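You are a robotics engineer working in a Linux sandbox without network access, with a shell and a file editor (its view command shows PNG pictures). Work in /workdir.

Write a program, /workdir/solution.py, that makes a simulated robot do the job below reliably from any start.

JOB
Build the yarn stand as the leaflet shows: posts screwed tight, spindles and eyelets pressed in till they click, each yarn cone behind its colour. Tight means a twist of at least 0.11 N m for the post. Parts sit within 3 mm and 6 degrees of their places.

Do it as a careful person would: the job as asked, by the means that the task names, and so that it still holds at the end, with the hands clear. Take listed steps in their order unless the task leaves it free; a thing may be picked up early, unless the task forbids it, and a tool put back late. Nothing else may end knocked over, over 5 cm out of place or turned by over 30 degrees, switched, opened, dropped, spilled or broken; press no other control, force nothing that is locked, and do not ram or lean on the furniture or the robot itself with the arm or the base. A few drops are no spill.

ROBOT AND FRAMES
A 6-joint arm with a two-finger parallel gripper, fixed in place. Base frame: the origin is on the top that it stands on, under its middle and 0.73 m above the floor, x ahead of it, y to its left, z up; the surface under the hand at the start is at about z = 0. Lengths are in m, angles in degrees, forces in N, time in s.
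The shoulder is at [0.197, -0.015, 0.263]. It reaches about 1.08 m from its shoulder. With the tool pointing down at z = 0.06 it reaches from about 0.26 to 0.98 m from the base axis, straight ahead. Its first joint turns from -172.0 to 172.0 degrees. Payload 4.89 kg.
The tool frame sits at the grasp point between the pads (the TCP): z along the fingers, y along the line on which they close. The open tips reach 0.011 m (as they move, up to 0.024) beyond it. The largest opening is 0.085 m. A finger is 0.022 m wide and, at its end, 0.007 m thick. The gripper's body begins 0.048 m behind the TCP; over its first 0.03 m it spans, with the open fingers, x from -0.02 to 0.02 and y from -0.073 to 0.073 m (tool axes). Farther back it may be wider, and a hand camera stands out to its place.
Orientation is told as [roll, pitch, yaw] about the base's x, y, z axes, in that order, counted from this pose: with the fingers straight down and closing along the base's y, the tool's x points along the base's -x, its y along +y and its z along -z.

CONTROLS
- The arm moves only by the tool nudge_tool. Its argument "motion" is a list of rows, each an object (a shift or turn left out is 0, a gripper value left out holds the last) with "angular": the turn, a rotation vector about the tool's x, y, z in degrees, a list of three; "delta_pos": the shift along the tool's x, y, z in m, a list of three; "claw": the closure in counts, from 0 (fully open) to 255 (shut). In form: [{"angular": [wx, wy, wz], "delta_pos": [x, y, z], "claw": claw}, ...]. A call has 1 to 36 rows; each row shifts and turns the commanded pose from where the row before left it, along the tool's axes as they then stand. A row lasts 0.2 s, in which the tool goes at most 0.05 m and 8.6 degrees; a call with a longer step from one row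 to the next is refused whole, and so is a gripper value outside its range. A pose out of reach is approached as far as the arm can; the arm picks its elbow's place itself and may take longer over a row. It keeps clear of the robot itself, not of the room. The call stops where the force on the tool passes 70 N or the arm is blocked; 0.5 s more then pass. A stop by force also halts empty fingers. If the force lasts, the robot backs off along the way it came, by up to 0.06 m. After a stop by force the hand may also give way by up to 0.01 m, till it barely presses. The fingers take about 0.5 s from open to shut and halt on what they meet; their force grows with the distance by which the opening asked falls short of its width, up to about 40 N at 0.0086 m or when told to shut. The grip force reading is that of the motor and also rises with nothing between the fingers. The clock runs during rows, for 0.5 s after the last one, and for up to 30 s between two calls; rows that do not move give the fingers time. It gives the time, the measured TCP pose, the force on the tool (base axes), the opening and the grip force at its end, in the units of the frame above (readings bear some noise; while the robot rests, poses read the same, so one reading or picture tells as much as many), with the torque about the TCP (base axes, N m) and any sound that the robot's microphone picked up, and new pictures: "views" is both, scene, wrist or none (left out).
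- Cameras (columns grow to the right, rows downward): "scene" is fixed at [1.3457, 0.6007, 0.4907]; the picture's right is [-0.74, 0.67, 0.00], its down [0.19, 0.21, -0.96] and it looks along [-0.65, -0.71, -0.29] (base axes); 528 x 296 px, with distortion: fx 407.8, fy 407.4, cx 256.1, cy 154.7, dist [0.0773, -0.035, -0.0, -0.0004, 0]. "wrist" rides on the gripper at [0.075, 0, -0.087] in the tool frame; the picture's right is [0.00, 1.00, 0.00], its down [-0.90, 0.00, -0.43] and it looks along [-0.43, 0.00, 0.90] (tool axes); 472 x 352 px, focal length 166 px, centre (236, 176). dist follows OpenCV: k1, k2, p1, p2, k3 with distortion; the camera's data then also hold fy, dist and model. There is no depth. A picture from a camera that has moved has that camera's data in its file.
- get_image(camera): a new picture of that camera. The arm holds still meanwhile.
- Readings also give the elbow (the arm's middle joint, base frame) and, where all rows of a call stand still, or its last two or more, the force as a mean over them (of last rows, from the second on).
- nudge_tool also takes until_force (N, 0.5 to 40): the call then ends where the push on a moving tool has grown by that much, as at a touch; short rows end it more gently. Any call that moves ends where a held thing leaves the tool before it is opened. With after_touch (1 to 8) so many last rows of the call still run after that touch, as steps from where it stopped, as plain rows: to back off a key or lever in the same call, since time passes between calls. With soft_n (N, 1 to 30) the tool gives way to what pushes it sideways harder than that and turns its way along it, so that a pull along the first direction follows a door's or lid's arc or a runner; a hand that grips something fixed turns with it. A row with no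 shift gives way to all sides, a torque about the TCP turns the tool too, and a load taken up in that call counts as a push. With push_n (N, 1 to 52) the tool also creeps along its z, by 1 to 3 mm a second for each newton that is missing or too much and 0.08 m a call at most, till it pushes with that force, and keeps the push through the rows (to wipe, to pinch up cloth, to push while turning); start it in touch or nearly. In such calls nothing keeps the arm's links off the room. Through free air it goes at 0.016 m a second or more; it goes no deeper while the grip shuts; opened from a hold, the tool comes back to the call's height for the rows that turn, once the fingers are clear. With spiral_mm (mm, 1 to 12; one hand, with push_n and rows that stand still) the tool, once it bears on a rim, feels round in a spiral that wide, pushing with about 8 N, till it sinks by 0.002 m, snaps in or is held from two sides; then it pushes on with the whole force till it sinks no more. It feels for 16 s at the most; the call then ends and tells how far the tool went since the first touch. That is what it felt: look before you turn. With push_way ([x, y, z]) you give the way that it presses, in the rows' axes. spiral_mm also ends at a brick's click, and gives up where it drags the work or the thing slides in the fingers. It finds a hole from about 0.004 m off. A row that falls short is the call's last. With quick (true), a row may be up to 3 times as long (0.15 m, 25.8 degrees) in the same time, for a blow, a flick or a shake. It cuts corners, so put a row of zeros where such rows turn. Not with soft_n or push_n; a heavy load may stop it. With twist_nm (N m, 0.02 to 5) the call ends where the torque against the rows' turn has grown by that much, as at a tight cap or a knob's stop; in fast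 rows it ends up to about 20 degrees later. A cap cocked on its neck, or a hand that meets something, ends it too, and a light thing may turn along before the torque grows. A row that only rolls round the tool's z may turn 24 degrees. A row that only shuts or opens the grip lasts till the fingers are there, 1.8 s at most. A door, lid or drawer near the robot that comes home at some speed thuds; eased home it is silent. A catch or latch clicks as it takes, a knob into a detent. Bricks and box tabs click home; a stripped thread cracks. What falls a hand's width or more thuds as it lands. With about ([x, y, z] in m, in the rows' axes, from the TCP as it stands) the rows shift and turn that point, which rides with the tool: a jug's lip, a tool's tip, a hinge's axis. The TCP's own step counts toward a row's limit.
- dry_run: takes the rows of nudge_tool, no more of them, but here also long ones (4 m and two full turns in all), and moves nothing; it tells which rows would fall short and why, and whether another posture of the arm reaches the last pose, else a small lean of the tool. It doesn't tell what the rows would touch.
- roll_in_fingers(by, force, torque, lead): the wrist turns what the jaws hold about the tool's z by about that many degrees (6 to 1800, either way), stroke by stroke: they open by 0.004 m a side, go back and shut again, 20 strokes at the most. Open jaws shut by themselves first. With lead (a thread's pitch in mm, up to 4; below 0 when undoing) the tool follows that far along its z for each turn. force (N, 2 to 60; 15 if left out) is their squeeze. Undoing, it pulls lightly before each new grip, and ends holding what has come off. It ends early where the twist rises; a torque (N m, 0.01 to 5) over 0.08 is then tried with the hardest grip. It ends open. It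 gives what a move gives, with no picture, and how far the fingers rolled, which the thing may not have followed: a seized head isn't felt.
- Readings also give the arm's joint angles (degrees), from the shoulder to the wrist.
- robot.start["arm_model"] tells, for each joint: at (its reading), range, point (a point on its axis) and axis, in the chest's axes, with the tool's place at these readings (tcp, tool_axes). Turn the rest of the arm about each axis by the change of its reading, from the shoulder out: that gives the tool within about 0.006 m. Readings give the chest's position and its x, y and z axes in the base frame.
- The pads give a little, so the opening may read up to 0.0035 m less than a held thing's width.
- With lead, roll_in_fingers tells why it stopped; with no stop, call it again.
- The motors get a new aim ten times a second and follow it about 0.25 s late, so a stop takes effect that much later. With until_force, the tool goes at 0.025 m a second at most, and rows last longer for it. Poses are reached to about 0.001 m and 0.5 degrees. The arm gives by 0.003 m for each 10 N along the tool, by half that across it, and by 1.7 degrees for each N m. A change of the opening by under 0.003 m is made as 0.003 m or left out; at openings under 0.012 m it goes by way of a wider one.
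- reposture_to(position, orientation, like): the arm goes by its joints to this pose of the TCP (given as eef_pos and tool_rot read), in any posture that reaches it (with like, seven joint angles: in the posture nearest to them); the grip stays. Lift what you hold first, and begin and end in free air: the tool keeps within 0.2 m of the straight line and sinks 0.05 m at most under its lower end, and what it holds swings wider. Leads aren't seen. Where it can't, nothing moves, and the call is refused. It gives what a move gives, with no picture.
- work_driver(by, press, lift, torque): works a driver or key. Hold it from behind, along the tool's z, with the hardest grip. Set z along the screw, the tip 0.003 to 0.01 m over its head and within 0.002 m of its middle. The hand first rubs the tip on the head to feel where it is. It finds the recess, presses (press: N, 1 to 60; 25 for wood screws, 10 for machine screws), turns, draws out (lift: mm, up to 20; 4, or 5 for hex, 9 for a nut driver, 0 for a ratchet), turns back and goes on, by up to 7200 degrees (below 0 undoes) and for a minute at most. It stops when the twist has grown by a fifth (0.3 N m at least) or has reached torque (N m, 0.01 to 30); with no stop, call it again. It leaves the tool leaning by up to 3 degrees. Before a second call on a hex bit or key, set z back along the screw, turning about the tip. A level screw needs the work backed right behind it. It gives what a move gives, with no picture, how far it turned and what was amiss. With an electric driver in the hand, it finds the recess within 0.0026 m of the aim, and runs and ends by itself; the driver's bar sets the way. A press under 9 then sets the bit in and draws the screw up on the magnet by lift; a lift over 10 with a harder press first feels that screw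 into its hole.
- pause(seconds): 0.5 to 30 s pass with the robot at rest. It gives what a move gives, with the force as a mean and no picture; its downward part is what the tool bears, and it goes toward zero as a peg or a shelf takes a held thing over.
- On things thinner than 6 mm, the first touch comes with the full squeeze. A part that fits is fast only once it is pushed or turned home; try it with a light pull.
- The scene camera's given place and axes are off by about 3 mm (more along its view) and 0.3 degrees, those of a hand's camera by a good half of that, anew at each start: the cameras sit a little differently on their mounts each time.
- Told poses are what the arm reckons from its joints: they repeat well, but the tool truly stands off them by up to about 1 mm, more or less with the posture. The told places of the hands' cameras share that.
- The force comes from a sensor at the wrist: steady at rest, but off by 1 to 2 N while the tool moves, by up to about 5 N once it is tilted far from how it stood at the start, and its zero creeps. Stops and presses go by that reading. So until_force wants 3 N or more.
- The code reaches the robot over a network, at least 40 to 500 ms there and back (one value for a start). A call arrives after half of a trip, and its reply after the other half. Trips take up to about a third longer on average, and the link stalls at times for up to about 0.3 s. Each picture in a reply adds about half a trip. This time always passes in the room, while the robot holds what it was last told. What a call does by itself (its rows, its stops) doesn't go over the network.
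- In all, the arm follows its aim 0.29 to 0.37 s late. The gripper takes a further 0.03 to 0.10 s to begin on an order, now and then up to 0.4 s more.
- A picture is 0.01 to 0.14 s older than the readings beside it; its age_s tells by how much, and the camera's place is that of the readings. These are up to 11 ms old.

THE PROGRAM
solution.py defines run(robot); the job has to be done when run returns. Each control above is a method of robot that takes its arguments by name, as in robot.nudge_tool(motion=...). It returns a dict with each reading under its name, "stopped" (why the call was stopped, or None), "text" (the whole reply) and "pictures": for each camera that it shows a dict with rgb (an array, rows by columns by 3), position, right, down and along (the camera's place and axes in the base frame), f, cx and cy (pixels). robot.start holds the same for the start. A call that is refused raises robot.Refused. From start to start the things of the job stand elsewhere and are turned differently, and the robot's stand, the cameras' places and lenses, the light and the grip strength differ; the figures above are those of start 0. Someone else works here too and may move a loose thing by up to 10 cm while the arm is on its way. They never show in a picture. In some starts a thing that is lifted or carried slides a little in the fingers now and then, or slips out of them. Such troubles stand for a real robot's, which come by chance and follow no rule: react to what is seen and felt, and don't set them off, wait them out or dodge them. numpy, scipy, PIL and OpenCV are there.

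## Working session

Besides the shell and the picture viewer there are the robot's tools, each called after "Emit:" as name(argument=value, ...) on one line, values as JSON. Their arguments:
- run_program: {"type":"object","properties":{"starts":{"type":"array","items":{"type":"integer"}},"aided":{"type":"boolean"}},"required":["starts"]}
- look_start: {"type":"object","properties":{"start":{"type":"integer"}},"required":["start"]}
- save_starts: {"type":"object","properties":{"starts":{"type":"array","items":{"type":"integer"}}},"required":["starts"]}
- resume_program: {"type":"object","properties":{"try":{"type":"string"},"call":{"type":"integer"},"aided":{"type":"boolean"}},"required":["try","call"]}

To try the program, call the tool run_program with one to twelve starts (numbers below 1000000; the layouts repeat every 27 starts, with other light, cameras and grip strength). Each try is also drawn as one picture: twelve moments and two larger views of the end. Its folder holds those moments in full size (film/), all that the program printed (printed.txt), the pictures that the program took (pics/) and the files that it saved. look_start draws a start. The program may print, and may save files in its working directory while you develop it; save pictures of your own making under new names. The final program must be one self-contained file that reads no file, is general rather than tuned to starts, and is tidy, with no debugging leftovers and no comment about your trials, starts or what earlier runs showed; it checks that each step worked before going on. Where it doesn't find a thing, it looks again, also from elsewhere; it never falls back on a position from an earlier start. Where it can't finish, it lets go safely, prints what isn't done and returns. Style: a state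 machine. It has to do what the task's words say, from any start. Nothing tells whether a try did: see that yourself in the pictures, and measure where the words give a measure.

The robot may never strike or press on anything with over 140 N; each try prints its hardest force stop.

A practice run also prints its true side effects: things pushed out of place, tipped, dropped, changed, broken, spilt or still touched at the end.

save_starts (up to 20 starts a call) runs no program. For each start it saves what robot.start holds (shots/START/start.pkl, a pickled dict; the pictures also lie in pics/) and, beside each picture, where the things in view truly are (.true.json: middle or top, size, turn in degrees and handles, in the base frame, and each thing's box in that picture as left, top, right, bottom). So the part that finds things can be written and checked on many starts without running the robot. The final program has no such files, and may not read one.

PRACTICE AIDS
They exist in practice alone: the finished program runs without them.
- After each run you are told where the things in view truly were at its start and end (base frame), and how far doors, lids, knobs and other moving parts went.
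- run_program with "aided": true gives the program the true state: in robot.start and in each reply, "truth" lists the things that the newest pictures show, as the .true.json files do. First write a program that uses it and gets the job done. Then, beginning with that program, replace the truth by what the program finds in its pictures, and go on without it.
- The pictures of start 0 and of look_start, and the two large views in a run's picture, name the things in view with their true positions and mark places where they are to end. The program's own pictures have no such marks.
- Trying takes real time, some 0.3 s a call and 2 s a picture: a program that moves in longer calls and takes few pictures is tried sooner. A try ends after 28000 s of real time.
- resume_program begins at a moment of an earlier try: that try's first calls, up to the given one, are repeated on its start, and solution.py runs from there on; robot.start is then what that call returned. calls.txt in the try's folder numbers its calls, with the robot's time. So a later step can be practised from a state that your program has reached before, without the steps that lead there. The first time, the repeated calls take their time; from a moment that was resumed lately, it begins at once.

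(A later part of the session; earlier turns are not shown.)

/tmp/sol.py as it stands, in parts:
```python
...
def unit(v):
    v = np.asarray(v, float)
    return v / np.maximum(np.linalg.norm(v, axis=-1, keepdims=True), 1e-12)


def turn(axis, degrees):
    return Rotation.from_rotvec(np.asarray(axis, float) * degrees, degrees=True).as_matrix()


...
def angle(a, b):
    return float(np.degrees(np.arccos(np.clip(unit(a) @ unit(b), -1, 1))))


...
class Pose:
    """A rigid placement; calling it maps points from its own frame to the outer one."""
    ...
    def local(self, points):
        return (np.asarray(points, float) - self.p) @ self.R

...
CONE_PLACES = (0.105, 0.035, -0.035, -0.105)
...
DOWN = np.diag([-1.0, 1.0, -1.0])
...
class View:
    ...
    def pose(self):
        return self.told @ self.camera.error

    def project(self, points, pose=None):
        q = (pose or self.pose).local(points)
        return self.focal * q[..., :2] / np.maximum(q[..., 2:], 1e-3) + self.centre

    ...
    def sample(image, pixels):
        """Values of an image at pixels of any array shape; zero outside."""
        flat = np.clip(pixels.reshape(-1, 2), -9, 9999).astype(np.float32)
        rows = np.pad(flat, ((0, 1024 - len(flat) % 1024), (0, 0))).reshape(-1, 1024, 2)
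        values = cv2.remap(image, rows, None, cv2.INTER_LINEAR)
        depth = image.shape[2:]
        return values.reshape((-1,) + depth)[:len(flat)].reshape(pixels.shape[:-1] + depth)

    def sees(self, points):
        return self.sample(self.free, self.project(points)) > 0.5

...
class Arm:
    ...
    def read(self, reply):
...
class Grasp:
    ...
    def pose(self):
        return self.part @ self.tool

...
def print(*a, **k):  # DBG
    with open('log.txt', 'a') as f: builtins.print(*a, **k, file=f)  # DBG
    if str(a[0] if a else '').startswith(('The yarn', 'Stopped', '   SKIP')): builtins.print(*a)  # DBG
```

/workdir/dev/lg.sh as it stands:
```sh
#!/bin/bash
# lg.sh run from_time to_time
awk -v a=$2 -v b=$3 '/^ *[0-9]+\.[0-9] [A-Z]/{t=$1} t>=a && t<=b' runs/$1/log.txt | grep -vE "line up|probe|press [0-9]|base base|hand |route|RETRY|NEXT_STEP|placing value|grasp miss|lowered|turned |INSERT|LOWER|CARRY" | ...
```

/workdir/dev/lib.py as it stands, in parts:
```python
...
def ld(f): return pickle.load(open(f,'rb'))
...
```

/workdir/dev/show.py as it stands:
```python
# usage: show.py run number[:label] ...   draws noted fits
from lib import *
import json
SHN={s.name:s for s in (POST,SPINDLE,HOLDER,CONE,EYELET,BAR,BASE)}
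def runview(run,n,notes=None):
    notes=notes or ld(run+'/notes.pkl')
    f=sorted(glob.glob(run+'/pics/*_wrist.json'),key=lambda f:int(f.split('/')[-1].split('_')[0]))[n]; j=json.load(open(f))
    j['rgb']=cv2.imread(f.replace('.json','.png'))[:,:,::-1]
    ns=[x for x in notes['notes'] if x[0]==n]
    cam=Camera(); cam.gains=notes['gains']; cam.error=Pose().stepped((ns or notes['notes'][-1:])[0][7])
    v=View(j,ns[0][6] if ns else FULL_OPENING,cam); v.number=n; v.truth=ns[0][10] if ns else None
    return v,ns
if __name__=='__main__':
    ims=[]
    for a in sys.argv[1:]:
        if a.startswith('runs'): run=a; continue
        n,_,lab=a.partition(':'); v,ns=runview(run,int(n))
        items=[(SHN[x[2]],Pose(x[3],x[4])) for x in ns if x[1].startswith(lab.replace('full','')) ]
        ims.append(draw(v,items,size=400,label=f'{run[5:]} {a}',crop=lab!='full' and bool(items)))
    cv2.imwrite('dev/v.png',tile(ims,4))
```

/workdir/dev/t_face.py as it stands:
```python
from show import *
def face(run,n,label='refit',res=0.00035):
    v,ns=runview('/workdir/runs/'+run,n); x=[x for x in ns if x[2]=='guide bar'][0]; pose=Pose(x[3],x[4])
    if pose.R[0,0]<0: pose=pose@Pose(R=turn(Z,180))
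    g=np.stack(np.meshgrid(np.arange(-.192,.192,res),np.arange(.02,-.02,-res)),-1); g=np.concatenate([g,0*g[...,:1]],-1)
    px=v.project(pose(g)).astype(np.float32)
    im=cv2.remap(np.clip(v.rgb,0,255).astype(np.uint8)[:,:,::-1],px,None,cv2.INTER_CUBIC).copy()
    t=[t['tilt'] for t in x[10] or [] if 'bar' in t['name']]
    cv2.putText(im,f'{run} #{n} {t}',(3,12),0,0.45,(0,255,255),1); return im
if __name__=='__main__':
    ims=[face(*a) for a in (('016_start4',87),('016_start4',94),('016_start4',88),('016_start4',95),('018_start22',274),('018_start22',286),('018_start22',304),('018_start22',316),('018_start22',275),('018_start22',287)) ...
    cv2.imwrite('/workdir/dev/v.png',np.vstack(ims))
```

View /workdir/dev/v.png

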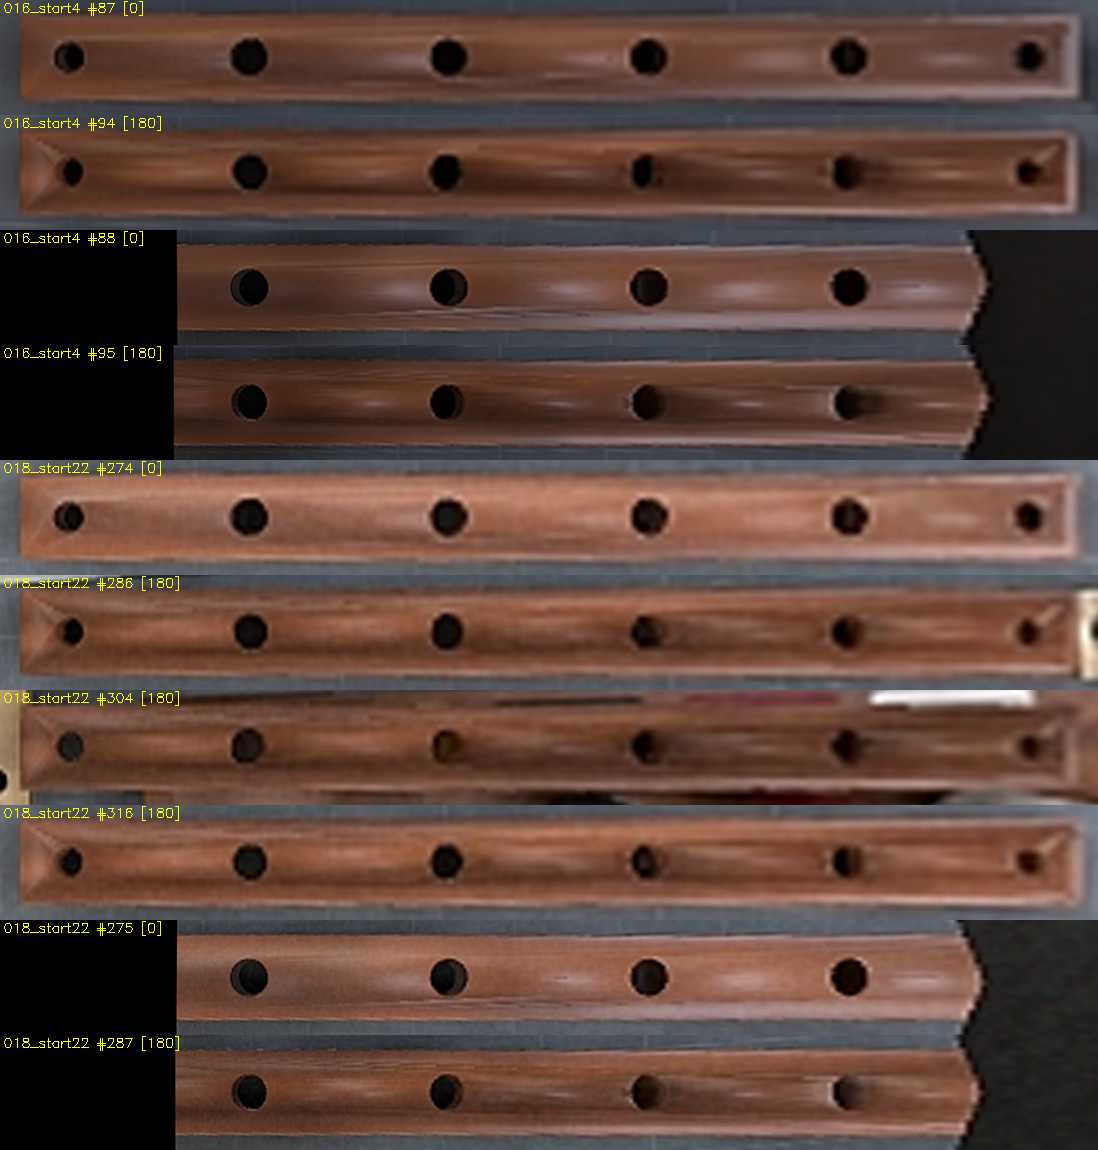

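```bash
cd /workdir
f=runs/018_start9/log.txt; t=$(grep -B30 -m1 "hemmed" $f | grep -E "^ *[0-9.]+ FIND" | head -1 | awk '{print $1}'); dev/lg.sh 018_start9 $(python -c "print($t-50)") 9999 120 | tail -42; echo; tail -32 runs/018_start16/log.txt | grep -vE "route" | cut -c1-130
```

```text
1312.7 CHECK 
   #184 check yarn cone q 0.82 [ 0.02 -0.8  -0.01  0.04 -0.46 -0.  ] err [ 0.38 -0.22 -0.16]
1315.2 FIND white yarn cone at +105 mm
   found yarn cone 0.31(0.810 -0.154) 0.27(0.599 -0.438) 0.26(0.655 -0.273)X 0.24(0.657 -0.349) 0.23(0.378 -0.128) 0.21(
   leads 0.40(0.983 -0.258) 0.32(1.022 -0.330) 0.18(0.749 -0.180) 0.18(0.803 -0.273) 0.16(0.722 -0.072) 0.15(0.209 -0.18
   examined 0.26 0.18 0.09 lean 71 [1000.11 -256.87   37.93]
   #193 examine yarn cone q 0.26 err [-18.89  73.13  15.93]
   examined 0.52 0.67 0.50 lean 94 [1020.   -330.37   20.5 ]
   #196 examine yarn cone q 0.67 err [ 1.   -0.37 -1.5 ]
1392.2 SHOVE 
   shove [ 1.03 -0.27  0.03] [ 0.42 -0.   -0.91] [-0.01 -0.05  0.  ]
   shoved [-14.93 -54.16  -0.07] [0.2 0.2 0.6]
   TROUBLE the yarn cone is hemmed in
1414.6 FIND white yarn cone at +105 mm
   found yarn cone 0.31(0.810 -0.154) 0.30(0.622 -0.253) 0.29(0.599 -0.439) 0.25(0.687 -0.290) 0.24(0.378 -0.128) 0.22(0
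   leads 0.46(1.025 -0.384) 0.44(0.974 -0.357) 0.16(0.809 -0.282) 0.14(0.866 -0.162) 0.14(0.209 -0.183) 0.13(0.548 -0.43
   examined 0.71 0.71 0.71 lean 95 [1005.62 -378.65   21.28]
   #205 examine yarn cone q 0.71 err [ 0.62 -0.65 -0.72]
1466.6 SHOVE 
   shove [ 0.99 -0.32  0.03] [ 0.42 -0.   -0.91] [-0.   -0.03  0.  ]
   shoved [ -0.23 -31.32   0.34] [1.2 0.6 0.6]
   TROUBLE the yarn cone is hemmed in
1487.8 FIND white yarn cone at +105 mm
   found yarn cone 0.30(0.659 -0.276) 0.29(0.599 -0.439) 0.28(0.814 -0.151) 0.24(0.377 -0.128) 0.24(0.389 -0.296) 0.23(0
   leads 0.58(0.986 -0.393) 0.20(0.548 -0.432) 0.17(0.761 -0.183) 0.15(0.716 -0.072) 0.15(0.734 -0.414) 0.13(0.305 -0.12
   examined 0.73 0.73 0.73 lean 95 [1003.78 -405.33   21.74]
   #214 examine yarn cone q 0.73 err [-0.22 -0.33 -0.26]
1540.6 SHOVE 
   shove [ 0.98 -0.34  0.03] [ 0.42 -0.   -0.91] [ 0.01 -0.03  0.  ]
   shoved [  7.88 -30.22   0.54] [0.6 0.1 0.6]
   TROUBLE the yarn cone is hemmed in
1559.6 FIND white yarn cone at +105 mm
   found yarn cone 0.30(0.660 -0.275) 0.30(0.599 -0.439) 0.29(0.814 -0.153) 0.29(0.627 -0.241) 0.24(0.657 -0.349) 0.23(0
   leads 0.52(1.016 -0.435) 0.21(0.980 -0.405) 0.16(0.764 -0.186) 0.16(0.209 -0.183) 0.15(0.671 -0.444) 0.13(0.308 -0.12
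   examined 0.73 0.38 0.73 lean 96 [1014.2  -428.19   21.1 ]
   #223 examine yarn cone q 0.73 err [ 0.2  -1.19 -0.9 ]
   found yarn cone 0.37(0.402 -0.301) 0.31(0.643 -0.239) 0.30(0.859 -0.150) 0.25(0.374 -0.245) 0.25(0.674 -0.133) 0.22(0
   leads 0.61(0.851 -0.117) 0.52(-0.010 -0.306) 0.47(0.194 -0.165) 0.45(0.248 -0.123) 0.45(0.395 -0.090) 0.44(0.860 -0.1
   examined 0.29 0.34 0.31 lean 105 [ 860.01 -143.1    39.51]
   #230 examine yarn cone q 0.34 err [287.01 138.9  -41.49]
   examined 0.00 lean 124 [ -13.8  -310.27   36.44]
   #233 examine yarn cone q 0.00 err [-446.8   -27.27  -44.56]

   set down worth -0.0207
   in hand 0.78 0.78 0.00 0
   #84 hand cone holder q 0.78 [ 0.28 -0.22  0.04  0.01  0.15  0.  ] err [-1.12 -0.53 -0.64]
   examined 0.78 0.77 0.78 lean 112 [602.54 -39.54  15.59]
   #85 examine cone holder q 0.78 [0. 0. 0. 0. 0. 0.] err [-1.46 -1.54 -0.41]
   #86 examine cone holder q 0.78 [0. 0. 0. 0. 0. 0.] err [-1.46 -1.54 -0.41]
   #87 examine cone holder q 0.78 [0. 0. 0. 0. 0. 0.] err [-1.46 -1.54 -0.41]
 848.5 FIND cone holder at -105 mm from the middle of the base
   grasp value 0.0193 tilt 58 op 0.046 roll -10 span 0.699
   grasp value 0.0193 tilt 58 op 0.046 roll -10 span 0.699
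   #88 refit cone holder q 0.68 [ 0.7  -0.02  0.35 -0.01 -0.53  0.  ] err [-1.33 -1.54 -1.03]
 864.9 TAKE 
   #89 refit cone holder q 0.45 [-0.21 -0.06 -0.07 -0.18  0.07 -0.  ] err [-1.33 -1.54 -0.83]
   grasp miss [ 0.31  0.09 -0.16]
   gripped 0.0236 of 0.0256 40.3 [-2.11  0.76 -1.87] [-0.05  0.06  0.01]
 874.4 SET_DOWN 
   set down worth 0.0155
   in hand 0.76 0.75 0.00 0
   #90 hand cone holder q 0.76 [-0.08  0.09  0.53  0.    0.08  0.  ] err [-1.07 -1.59 -1.13]
```

```bash
cd /workdir; grep -h "70 N\|force on the tool passed\|blocked" runs/018_start*/log.txt | cut -c1-120; grep -l "70 N" runs/018_start*/log.txt; dev/lg.sh 018_start18 430 9999 130 | tail -30
```

```text
   ! 1886.7 None stopped in row 13: the force on the tool passed its limit at 70 N (the readings are from after the stop
   ! 2545.9 None stopped in row 13: the force on the tool passed its limit at 70 N (the readings are from after the stop
   ! 765.4 None stopped in row 26: the force on the tool passed its limit at 70 N (the readings are from after the stop)
   ! 3183.7 None stopped in row 2: the force on the tool passed its limit at 70 N (the readings are from after the stop)
runs/018_start11/log.txt
runs/018_start16/log.txt
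runs/018_start22/log.txt
 459.9 PRESS 
 459.9 CHECK 
   #53 check spindle q 0.80 [-0.4  -0.2   1.89  0.03  0.28 -0.  ] err [2.27 0.73 0.96]
 462.6 TAMP 
   ! 473.1 snap None
 476.8 CHECK 
   #54 check spindle q 0.78 [ 0.03  0.18  0.1   0.26 -0.11  0.  ] err [1.29 1.76 0.16]
 476.8 FIND spindle at +35 mm
   grasp value 0.0228 tilt 0 op 0.032 roll -26 span 0.285
   #55 refit spindle q 0.79 [ 0.67 -0.67  0.    0.    0.    0.  ] err [1.42 0.52 0.15]
 481.1 TAKE 
   #56 refit spindle q 0.85 [-0.28  0.01  0.05  0.    0.    0.  ] err [1.21 0.7  0.2 ]
   gripped 0.0120 of 0.0120 45.4 [ 0.14 -0.04  1.18] [0.01 0.02 0.03]
   ! 492.1 thud None
   FLUNG after 7 of 20 at [ 336.15 -291.04  215.5 ]
   TROUBLE the spindle slipped out of the fingers
 494.2 FIND spindle at +35 mm
   found spindle 0.84(0.329 -0.218) 0.57(0.322 -0.296) 0.46(0.852 -0.368) 0.45(0.446 -0.333) 0.45(0.855 -0.210) 0.44(0.338 -0.287)
   leads 0.56(0.843 -0.418) 0.49(0.435 -0.308) 0.47(0.433 -0.324) 0.46(0.199 -0.322) 0.46(0.891 -0.212) 0.45(0.921 -0.412)
   examined 0.08 0.19 0.28 lean 24 [ 836.72 -400.48   63.78]
   #65 examine spindle q 0.28 err [103.72 -73.48  -1.22]
   examined 0.34 0.34 0.34 lean 90 [ 435.58 -304.99   13.82]
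   #68 examine spindle q 0.34 err [-87.42  23.01 -51.18]
   examined 0.21 0.00 0.00 lean 14 [ 425.6  -324.51   54.92]
   #71 examine spindle q 0.21 err [-97.4    3.49 -10.08]
```

```bash
cd /workdir; grep -B14 -A5 "70 N" runs/018_start16/log.txt | cut -c1-150; echo; grep -B7 -A3 "70 N" runs/018_start11/log.txt | cut -c1-150;  echo; grep -B7 -A2 "70 N" runs/018_start22/log.txt | cut -c1-150
```

```text
   route 7+6 rows of 36, room 0.035 ends -0.007
   shoved [-15.65 -26.41  -0.52] [-0.3 -0.1  0.4]
   TROUBLE the cone holder is hemmed in
 721.4 RETRY 
 721.4 FIND cone holder at -105 mm from the middle of the base
   route 6+1 rows of 16, room 0.035 ends 0.012
   route 1+1 rows of 12, room 0.040 ends 0.012
   route 1+1 rows of 6, room 0.040 ends 0.012
   route 1+1 rows of 6, room 0.040 ends 0.012
   route 1+1 rows of 7, room 0.040 ends 0.012
   route 1+1 rows of 5, room 0.040 ends 0.012
   found cone holder 0.75(0.245 -0.359) 0.73(0.194 -0.161) 0.51(0.353 -0.565) 0.15(0.741 -0.290)X
   leads 0.40(0.350 -0.583) 0.15(0.359 -0.544)
   route 1+8 rows of 19, room 0.040 ends -0.033
   ! 765.4 None stopped in row 26: the force on the tool passed its limit at 70 N (the readings are from after the stop); the commanded pose is now th
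   route 4+6 rows of 41, room 0.038 ends 0.012
   route 5+7 rows of 11, room 0.030 ends -0.034
   examined 0.75 0.74 0.73 lean 111 [ 358.54 -563.24   15.76]
   #79 examine cone holder q 0.75 [0. 0. 0. 0. 0. 0.] err [-0.46 -0.24 -0.24]
   #80 examine cone holder q 0.75 [0. 0. 0. 0. 0. 0.] err [-0.46 -0.24 -0.24]

   examined 0.22 0.35 0.22 lean 129 [ 954.48 -162.6    61.35]
   #202 examine yarn cone q 0.35 [0. 0. 0. 0. 0. 0.] err [76.48 80.4  10.35]
   #203 examine yarn cone q 0.35 [0. 0. 0. 0. 0. 0.] err [76.48 80.4  10.35]
   #204 examine yarn cone q 0.35 [0. 0. 0. 0. 0. 0.] err [76.48 80.4  10.35]
   route 3+6 rows of 24, room 0.031 ends -0.031
   route 6+5 rows of 12, room 0.037 ends -0.031
   route 5+8 rows of 42, room 0.040 ends -0.053
   ! 1886.7 None stopped in row 13: the force on the tool passed its limit at 70 N (the readings are from after the stop); the commanded pose is now t
   examined 0.03 0.20 lean 100 [ 284.75 -643.78   46.58]
   #205 examine yarn cone q 0.20 [0. 0. 0. 0. 0. 0.] err [-251.25 -364.78  -34.42]
   #206 examine yarn cone q 0.20 [0. 0. 0. 0. 0. 0.] err [-251.25 -364.78  -34.42]
--
   examined 0.25 0.38 0.20 lean 131 [ 954.7  -162.97   63.26]
   #287 examine yarn cone q 0.38 [0. 0. 0. 0. 0. 0.] err [76.7  80.03 12.26]
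   #288 examine yarn cone q 0.38 [0. 0. 0. 0. 0. 0.] err [76.7  80.03 12.26]
   #289 examine yarn cone q 0.38 [0. 0. 0. 0. 0. 0.] err [76.7  80.03 12.26]
   route 2+6 rows of 22, room 0.036 ends -0.039
   route 6+5 rows of 12, room 0.034 ends -0.039
   route 5+8 rows of 42, room 0.039 ends -0.057
   ! 2545.9 None stopped in row 13: the force on the tool passed its limit at 70 N (the readings are from after the stop); the commanded pose is now t
   examined 0.04 0.09 lean 94 [ 289.34 -603.97   30.46]
   #290 examine yarn cone q 0.09 [0. 0. 0. 0. 0. 0.] err [-246.66 -324.97  -50.54]
   #291 examine yarn cone q 0.09 [0. 0. 0. 0. 0. 0.] err [-246.66 -324.97  -50.54]

   press 24.0 z -0.5 [-13.5   7.1  51.7] False
3171.4 CHECK 
   #443 base base q 0.89 [ 0.68  0.22  0.    0.   -0.    0.09]  
   #443 check eyelet q 0.72 [-0.36  0.07  1.82 -0.03 -0.29 -0.  ] err [-0.41 -0.01  1.34]
3175.0 TAMP 
   press 4.0 z 0.0 [-1.6  1.3  8.8] False
   press 6.5 z 0.0 [-2.8  2.5 13.2] False
   ! 3183.7 None stopped in row 2: the force on the tool passed its limit at 70 N (the readings are from after the stop); the commanded pose is now th
   press 9.0 z 0.0 [-0.8  1.1  5.5] False
3187.6 CHECK 
```

```bash
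cd /workdir; awk -v a=2357 -v b=2370 '/^ *[0-9]+\.[0-9] [A-Z]/{t=$1} t>=a && t<=b' runs/018_start22/log.txt | cut -c1-110; dev/lg.sh 018_start22 2785 3760 105 | grep -vE "built in|press|found" | head -75
```

```text
2357.0 TAKE 
   #338 refit eyelet q 0.82 [-0.04 -0.03 -0.07  0.    0.    0.  ] err [-209.73  -89.06   19.87]
   grasp miss [0.62 2.41 5.91]
   #339 refit eyelet q 0.82 [-0.25 -0.25 -0.04  0.    0.    0.  ] err [-209.93  -88.77   19.83]
   grasp miss [0.72 1.32 6.35]
   gripped 0.0000 of 0.0220 29.0 [-1.46  2.27  5.43] [ 0.03 -0.12  0.07]
   TROUBLE the fingers did not close on the eyelet
2785.0 FIND eyelet at +35 mm
   leads 0.71(0.922 -0.228) 0.63(1.130 -0.194) 0.62(1.084 -0.216) 0.38(0.778 -0.256) 0.38(0.808 -0.398) 0
   examined 0.75 0.76 0.75 lean 64 [ 923.06 -231.57   17.67]
   #395 examine eyelet q 0.76 err [-62.94 -71.57  -2.33]
   grasp value 0.0205 tilt 10 op 0.042 roll -139 span 0.751
   #396 refit eyelet q 0.62 [ 0.02 -0.17  0.13 -0.41 -0.54 -0.  ] err [-62.88 -71.45  -2.21]
2846.1 TAKE 
   #397 refit eyelet q 0.81 [-0.03 -0.04  0.11 -0.1  -0.45  0.  ] err [-62.89 -71.39  -2.07]
   gripped 0.0203 of 0.0218 38.8 [-0.09  1.7   0.11] [-0.23 -0.03  0.01]
2854.8 SET_DOWN 
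   set down worth -0.0010
   ! 2862.3 thud stopped in row 26: the held thing left the tool; the commanded pose is now the measured 
   TROUBLE the eyelet slipped out of the fingers
2862.3 FIND eyelet at +35 mm
   leads 0.68(0.698 -0.182) 0.62(1.120 -0.196) 0.39(0.808 -0.396) 0.38(0.780 -0.256) 0.37(0.780 -0.392) 0
   examined 0.78 0.78 0.78 lean 63 [ 702.65 -182.61   17.44]
   #406 examine eyelet q 0.78 err [-283.35  -22.61   -2.56]
   grasp value 0.0035 tilt 25 op 0.042 roll 4 span 0.455
   #407 refit eyelet q 0.77 [ 0.04 -0.02  0.01 -0.15 -0.12 -0.  ] err [-283.37  -22.62   -2.57]
2925.8 TAKE 
   #408 refit eyelet q 0.78 [ 0.13  0.05 -0.07  0.04 -0.69 -0.  ] err [-283.29  -22.61   -2.59]
   gripped 0.0203 of 0.0218 38.5 [0.39 1.47 0.91] [-0.19  0.09 -0.07]
2933.6 SET_DOWN 
   set down worth 0.0191
   examined 0.77 0.77 0.78 lean 1 [706.46 -76.77   8.95]
   #412 examine eyelet q 0.78 err [-279.54   83.23  -11.05]
2967.4 FIND eyelet at +35 mm
   grasp value 0.0240 tilt 0 op 0.042 roll 1 span 0.537
   #413 refit eyelet q 0.67 [ 0.06 -0.22  0.02  0.    0.    0.  ] err [-279.48   83.01  -11.03]
2977.8 TAKE 
   #414 refit eyelet q 0.66 [ 0.04  0.03 -0.02  0.    0.    0.  ] err [-279.43   83.02  -11.05]
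   gripped 0.0203 of 0.0220 38.9 [-0.11  0.84  0.44] [-0.1   0.04  0.04]
2998.0 PRESS 
3011.7 CHECK 
   #417 check eyelet q 0.79 [-0.66 -0.25 -0.04  0.21 -0.53 -0.  ] err [-310.47 -121.28  164.63]
3015.3 TAMP 
3035.5 CHECK 
   #418 check eyelet q 0.79 [ 0.04  1.    1.98 -0.33 -0.11 -0.  ] err [-309.71 -120.14  166.65]
3035.5 FIND eyelet at -35 mm
   grasp value 0.0183 tilt 7 op 0.042 roll -18 span 0.802
   #419 refit eyelet q 0.80 [ 0.05 -0.22  0.01  0.    0.    0.  ] err [ 0.46  0.13 -0.21]
3040.6 TAKE 
   #420 refit eyelet q 0.61 [ 0.05 -0.32 -0.05  0.    0.    0.  ] err [ 0.51 -0.19 -0.26]
   gripped 0.0220 of 0.0220 38.6 [-0.03 -1.27  0.74] [-0.27  0.05  0.  ]
   ! 3050.7 thud None
   FLUNG after 7 of 16 at [ 893.94 -183.8   159.24]
   TROUBLE the eyelet slipped out of the fingers
3053.0 FIND eyelet at -35 mm
   leads 0.63(1.127 -0.192) 0.51(0.963 -0.158) 0.41(0.585 -0.344) 0.39(0.785 -0.408) 0.39(0.807 -0.396) 0
   examined 0.58 0.64 0.58 lean 125 [1114.18 -199.6     6.59]
   #429 examine eyelet q 0.64 err [152.18 -40.6  -22.41]
   grasp value 0.0237 tilt 0 op 0.042 roll -41 span 0.704
   #430 refit eyelet q 0.34 [ 1.3  -0.74  0.02  0.    0.    0.  ] err [-100.93    2.27   -9.32]
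   grasp value 0.0195 tilt 7 op 0.042 roll -158 span 0.789
   #432 refit eyelet q 0.33 [ 0.35 -1.16  0.01  0.    0.    0.  ] err [ 8.57  1.02 -9.27]
   grasp value 0.0200 tilt 0 op 0.042 roll -159 span 0.805
   #434 refit eyelet q 0.35 [ 0.34  1.47 -0.02  0.    0.    0.  ] err [-1.69 -2.29 -9.28]
   grasp value 0.0240 tilt 0 op 0.042 roll -157 span 0.778
   #435 refit eyelet q 0.36 [ 0.32 -0.39  0.01  0.    0.    0.  ] err [-24.65  23.31  -9.29]
   grasp value 0.0200 tilt 0 op 0.042 roll -138 span 0.805
   #437 refit eyelet q 0.48 [-1.28  0.79  0.06  0.    0.    0.  ] err [-2.25  3.29 -9.22]
3131.7 TAKE 
   #438 refit eyelet q 0.46 [ 1.28 -1.06  0.05  0.    0.    0.  ] err [-1.97  4.93 -9.16]
   #439 refit eyelet q 0.47 [-0.08  0.12  0.03  0.    0.    0.  ] err [-2.03  4.8  -9.14]
   gripped 0.0213 of 0.0220 38.4 [-0.26  1.05  0.03] [-0.14 -0.02  0.03]
3157.8 PRESS 
3171.4 CHECK 
   #443 check eyelet q 0.72 [-0.36  0.07  1.82 -0.03 -0.29 -0.  ] err [-0.41 -0.01  1.34]
3175.0 TAMP 
   ! 3183.7 None stopped in row 2: the force on the tool passed its limit at 70 N (the readings are from 
3187.6 CHECK 
   #444 check eyelet q 0.75 [-0.42 -0.1   1.06  0.09 -0.48 -0.  ] err [-0.29  0.34  0.58]
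3187.6 FIND eyelet at -105 mm
   leads 0.68(1.090 -0.225) 0.63(1.092 -0.255) 0.45(0.790 -0.407) 0.41(0.568 -0.369) 0.38(0.780 -0.257) 0
   examined 0.32 0.33 0.35 lean 54 [1094.48 -235.75   11.27]
```

```bash
cd /workdir; cat > dev/t_face2.py <<'E'
from show import *
def walls(v,pose):
    out=[]
    for u in CONE_PLACES:
        hole=pose((u,0,0)); ray=unit(hole-v.pose.p); lean=angle(-ray,pose.axis)
        far=unit(ray-(ray@pose.axis)*pose.axis); side=np.cross(pose.axis,far)
        pts=np.array([hole+a*far+b*side for a in(0.0015,0.003,0.004) for b in(-0.002,0,0.002)])
        ring=np.array([hole+s*0.0105*pose.R[:,1]+t*pose.R[:,0] for s in(-1,1) for t in(-.01,0,.01)])
        if v.sees(pts).all() and v.sees(ring).all():
            a=np.median(v.sample(v.rgb,v.project(pts)),axis=0); b=np.median(v.sample(v.rgb,v.project(ring)),axis=0)
            out.append((lean,np.linalg.norm(hole-v.pose.p),a[0]/b[0],(a[0]-a[2])/(b[0]-b[2]),(a[0]-a[2])/b[0]))
    return out
if __name__=='__main__':
  rows=[]
  for run in sorted(glob.glob('/workdir/runs/01[5-8]_start*')):
    try: notes=ld(run+'/notes.pkl')
    except Exception: continue
    for x in notes['notes']:
        if x[2]=='guide bar' and x[1] in('refit',) and x[5]>0.6 and len(x)>10 and x[10]:
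            t=[t['tilt'] for t in x[10] if 'bar' in t['name']]
            if not t: continue
            v=runview(run,x[0],notes)[0]
            rows+=[(t[0]>90,*w,run[-11:]+'#%d'%x[0]) for w in walls(v,Pose(x[3],x[4]))]
  R=np.array([r[:6] for r in rows],float); np.set_printoptions(precision=2)
  for lo,hi in((0,15),(15,25),(25,35),(35,45),(45,55),(55,80)):
    for near in(1,0):
      for f in(0,1):
        m=(R[:,0]==f)&(R[:,1]>=lo)&(R[:,1]<hi)&((R[:,2]<0.21)==near)
        if m.any(): print(lo,'near'*near or 'far ','under' if f else 'top  ',m.sum(),*[np.percentile(R[m,k],[0,10,50,90,100]) for k in(3,4)])
E
cd dev; python t_face2.py
```

```text
0 near top   39 [0.05 0.08 0.2  0.39 0.51] [-0.    0.02  0.08  0.16  0.45]
0 near under 6 [0.07 0.08 0.2  0.24 0.24] [0.   0.01 0.19 0.29 0.29]
0 far  top   71 [0.03 0.08 0.16 0.27 0.61] [0.05 0.08 0.18 0.36 0.61]
0 far  under 7 [0.12 0.14 0.19 0.25 0.31] [0.11 0.13 0.22 0.29 0.3 ]
15 near top   73 [0.17 0.21 0.31 0.52 0.65] [0.06 0.1  0.18 0.28 0.59]
15 near under 10 [0.19 0.19 0.31 0.37 0.38] [0.27 0.28 0.42 0.52 0.55]
15 far  top   37 [0.17 0.22 0.32 0.52 0.59] [0.23 0.3  0.4  0.54 0.71]
15 far  under 4 [0.38 0.38 0.41 0.44 0.45] [0.47 0.47 0.48 0.62 0.68]
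25 near top   2 [0.23 0.24 0.27 0.3  0.31] [0.42 0.43 0.45 0.47 0.48]
25 near under 1 [0.43 0.43 0.43 0.43 0.43] [0.67 0.67 0.67 0.67 0.67]
25 far  top   35 [0.13 0.23 0.29 0.45 0.55] [0.32 0.37 0.53 0.65 0.89]
25 far  under 4 [0.35 0.36 0.4  0.41 0.42] [0.53 0.53 0.57 0.6  0.6 ]
35 near top   35 [0.09 0.13 0.19 0.32 0.48] [0.15 0.26 0.38 0.54 0.65]
35 near under 4 [0.24 0.27 0.37 0.51 0.55] [0.37 0.39 0.47 0.67 0.74]
35 far  top   1 [0.31 0.31 0.31 0.31 0.31] [0.89 0.89 0.89 0.89 0.89]
35 far  under 1 [0.38 0.38 0.38 0.38 0.38] [0.55 0.55 0.55 0.55 0.55]
45 near top   34 [0.1  0.12 0.17 0.32 0.39] [0.21 0.26 0.42 0.6  0.83]
45 near under 5 [0.17 0.17 0.22 0.41 0.51] [0.24 0.25 0.29 0.41 0.47]
45 far  top   5 [0.13 0.13 0.15 0.19 0.2 ] [0.26 0.27 0.31 0.44 0.45]
55 near under 1 [0.34 0.34 0.34 0.34 0.34] [0.36 0.36 0.36 0.36 0.36]
55 far  under 1 [0.52 0.52 0.52 0.52 0.52] [0.42 0.42 0.42 0.42 0.42]
```

```bash
cd /workdir; cat > dev/t_face3.py <<'E'
from show import *
def holes(run,n):
    v,ns=runview('/workdir/runs/'+run,n); x=[x for x in ns if x[2]=='guide bar'][0]; pose=Pose(x[3],x[4])
    if pose.local(v.pose.p)[0]>0: pose=pose@Pose(R=turn(Z,180))
    out=[]
    for u in (-.168,-.105,-.035,.035,.105,.168):
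        g=np.stack(np.meshgrid(np.linspace(-.016,.016,150)+u,np.linspace(.016,-.016,150)),-1); g=np.concatenate([g,0*g[...,:1]],-1)
        px=v.project(pose(g)).astype(np.float32)
        out.append(cv2.remap((255*(np.clip(v.rgb,0,255)/200)**0.6).clip(0,255).astype(np.uint8)[:,:,::-1],px,None,cv2.INTER_CUBIC).copy())
    im=np.hstack(out); t=[t['tilt'] for t in x[10] or [] if 'bar' in t['name']]
    cv2.putText(im,f'{run} #{n} {t} {np.round(pose.local(v.pose.p),2)}',(3,12),0,0.45,(0,255,255),1); return im
A=[('016_start4',88),('016_start4',95),('016_start4',89),('016_start4',96),('018_start22',275),('018_start22',287),('018_start22',276),('018_start22',288),('017_start23',21),('018_start22',305),('017_start23',22),('018_start22',318)]
ims=[holes(*a) for a in A]
cv2.imwrite('/workdir/dev/v.png',np.vstack([np.hstack(ims[i:i+2]) for i in range(0,len(ims),2)]))
E
cd dev; python t_face3.py
```

```text
(no output)
```

View /workdir/dev/v.png

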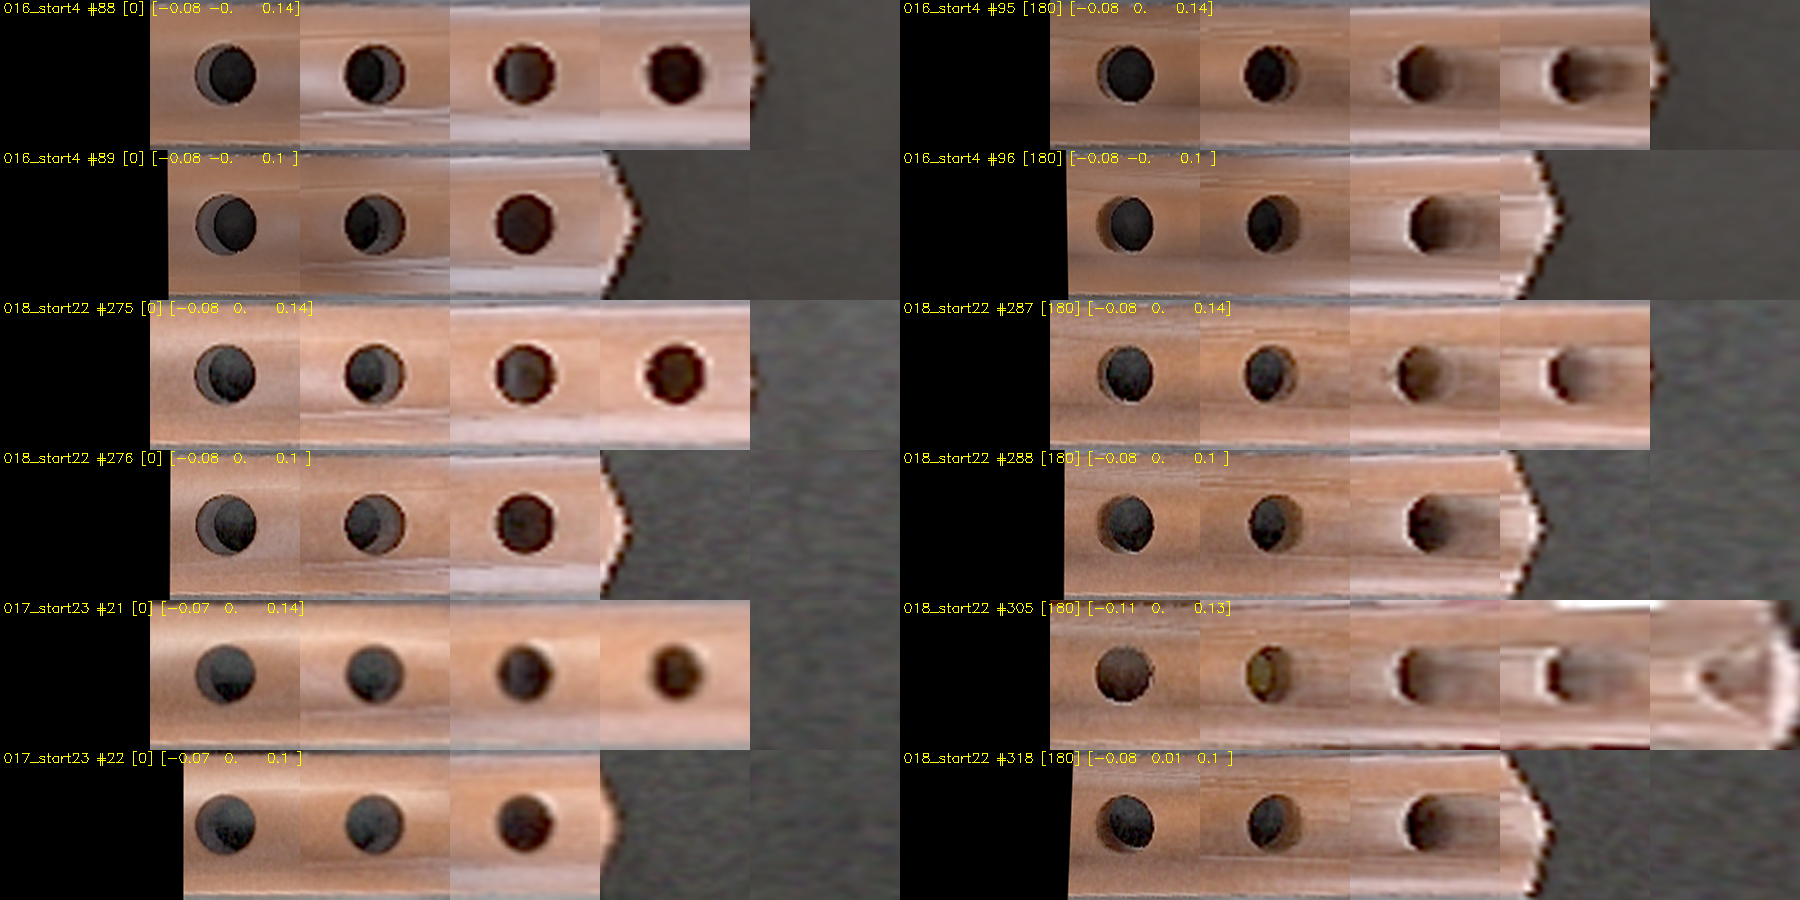

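```bash
cd /workdir; python - <<'E'
s=open('dev/t_face2.py').read()
i=s.index("        pts=np.array"); j=s.index("    return out")
s=s[:i]+'''        r=np.arange(0.002,0.0111,0.0005)
        pts=hole+r[:,None,None]*far+np.array([-.0015,0,.0015])[:,None]*side
        if v.sees(pts).all():
            p=v.sample(v.rgb[...,0],v.project(pts)).mean(axis=1)+10
            out.append((lean,np.linalg.norm(hole-v.pose.p),(p[:-7]/p[7:]).min(),p[4]/p[13],0))
'''+s[j:]
open('dev/t_face2.py','w').write(s)
E
cd dev; python t_face2.py
```

```text
0 near top   39 [0.11 0.21 0.32 0.41 0.57] [0.13 0.29 0.43 0.61 0.76]
0 near under 6 [0.15 0.15 0.22 0.27 0.29] [0.27 0.28 0.32 0.36 0.39]
0 far  top   71 [0.12 0.17 0.25 0.35 0.54] [0.13 0.18 0.3  0.38 0.76]
0 far  under 7 [0.15 0.17 0.23 0.39 0.51] [0.15 0.17 0.36 0.58 0.62]
15 near top   69 [0.25 0.29 0.37 0.46 0.53] [0.24 0.31 0.38 0.55 0.67]
15 near under 10 [0.23 0.25 0.37 0.49 0.5 ] [0.32 0.33 0.5  0.59 0.59]
15 far  top   37 [0.24 0.34 0.43 0.56 0.64] [0.25 0.34 0.42 0.56 0.73]
15 far  under 4 [0.64 0.65 0.69 0.78 0.8 ] [0.72 0.74 0.78 0.8  0.8 ]
25 near top   2 [0.33 0.33 0.34 0.35 0.36] [0.31 0.32 0.34 0.37 0.37]
25 near under 1 [0.56 0.56 0.56 0.56 0.56] [0.81 0.81 0.81 0.81 0.81]
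25 far  top   35 [0.19 0.3  0.44 0.6  0.74] [0.2  0.31 0.44 0.59 0.72]
25 far  under 4 [0.58 0.59 0.62 0.67 0.69] [0.62 0.64 0.69 0.73 0.74]
35 near top   35 [0.16 0.22 0.3  0.41 0.44] [0.16 0.23 0.3  0.41 0.48]
35 near under 4 [0.56 0.56 0.58 0.67 0.7 ] [0.69 0.7  0.79 0.86 0.86]
35 far  top   1 [0.46 0.46 0.46 0.46 0.46] [0.48 0.48 0.48 0.48 0.48]
35 far  under 1 [0.66 0.66 0.66 0.66 0.66] [0.68 0.68 0.68 0.68 0.68]
45 near top   34 [0.16 0.2  0.28 0.45 0.5 ] [0.15 0.21 0.27 0.46 0.48]
45 near under 5 [0.5  0.52 0.59 0.73 0.79] [0.52 0.53 0.57 0.79 0.9 ]
45 far  top   5 [0.24 0.26 0.3  0.42 0.46] [0.25 0.26 0.3  0.39 0.43]
55 near under 1 [0.7 0.7 0.7 0.7 0.7] [0.86 0.86 0.86 0.86 0.86]
```

```bash
cd /workdir; cat > dev/t_face4.py <<'E'
from show import *
def rims(v,pose,ri,ro,rel):
    out=[]
    for u in CONE_PLACES:
        hole=pose((u,0,0)); ray=hole-v.pose.p; lean=angle(-ray,pose.axis)
        far=unit(ray-(ray@pose.axis)*pose.axis); side=np.cross(pose.axis,far)
        pts=hole+np.array([ri,ro,-ri,-ro])[:,None,None]*far+np.array([-.0015,0,.0015])[:,None]*side
        if 32<lean<58 and np.linalg.norm(ray)<0.24 and v.sees(pts).all():
            p=v.sample(v.rgb[...,0],v.project(pts)).mean(axis=1)+10
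            out.append([p[0]/p[1],(p[1]-p[0])/(p[3]-p[2]),np.log(p[1]/p[0])/np.log(p[3]/p[2])][rel])
    return out
takes=[]
for run in sorted(glob.glob('/workdir/runs/01[5-9]_start*')):
    try: notes=ld(run+'/notes.pkl')
    except Exception: continue
    last=-9
    for x in notes['notes']:
        if x[2]=='guide bar' and x[1]=='refit' and x[5]>0.55 and len(x)>10 and x[10]:
            t=[t['tilt'] for t in x[10] if 'bar' in t['name']]
            if not t: continue
            if x[0]>last+1: takes.append((t[0]>90,run[-11:]+'#%d'%x[0],[]))
            last=x[0]; takes[-1][2].append((runview(run,x[0],notes)[0],Pose(x[3],x[4])))
np.set_printoptions(precision=2)
for rel in (0,1,2):
  for ri,ro in((.004,.0085),(.0045,.008),(.0035,.009),(.005,.0078)):
    vals=[(f,np.mean(sum((rims(v,p,ri,ro,rel) for v,p in vs),[]) or [np.nan])) for f,n,vs in takes]
    top=np.array([v for f,v in vals if not f]); print(rel,ri,ro,len(top),np.isnan(top).sum(),np.nanpercentile(top,[0,10,50,90,100]),np.sort([v for f,v in vals if f]))
E
cd dev; python t_face4.py; grep -i "bar" truths.txt | grep -oE "tilt[^,]*" | sort | uniq -c | head; grep -i bar truths.txt | head -2 | cut -c1-200
```

```text
0 0.004 0.0085 32 0 [0.17 0.22 0.28 0.44 0.48] [0.61 0.64 0.68 0.87]
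0 0.0045 0.008 32 0 [0.2  0.22 0.31 0.48 0.52] [0.66 0.69 0.74 0.92]
0 0.0035 0.009 32 0 [0.15 0.22 0.26 0.42 0.48] [0.54 0.59 0.61 0.83]
0 0.005 0.0078 32 0 [0.19 0.24 0.38 0.55 0.61] [0.72 0.74 0.78 0.96]
1 0.004 0.0085 32 0 [0.69 0.79 0.88 1.03 1.73] [-2.32 -0.65  0.09  0.32]
1 0.0045 0.008 32 0 [0.68 0.76 0.83 1.01 1.7 ] [-0.8  -0.61  0.06  0.47]
1 0.0035 0.009 32 0 [0.71 0.81 0.92 1.13 2.05] [0.13 0.33 0.52 3.63]
1 0.005 0.0078 32 0 [0.65 0.7  0.81 1.02 1.82] [-2.81 -0.75 -0.53  0.03]
2 0.004 0.0085 32 0 [0.71 0.79 0.91 1.25 1.9 ] [-6.17 -2.25  0.08  0.42]
2 0.0045 0.008 32 0 [0.69 0.73 0.84 1.15 1.81] [-2.22 -2.09  0.05  0.84]
2 0.0035 0.009 32 0 [0.74 0.81 0.96 1.34 2.3 ] [0.13 0.35 0.88 9.71]
2 0.005 0.0078 32 0 [0.64 0.66 0.83 1.09 1.94] [-6.77 -2.01 -1.75  0.03]
    guide bar [([0.535, -0.207, 0.015], -180.0, 0)] [0.37, 0.03, 0.014]
    guide bar [([0.635, -0.157, 0.015], -180.0, 0)] [0.37, 0.03, 0.014]
```

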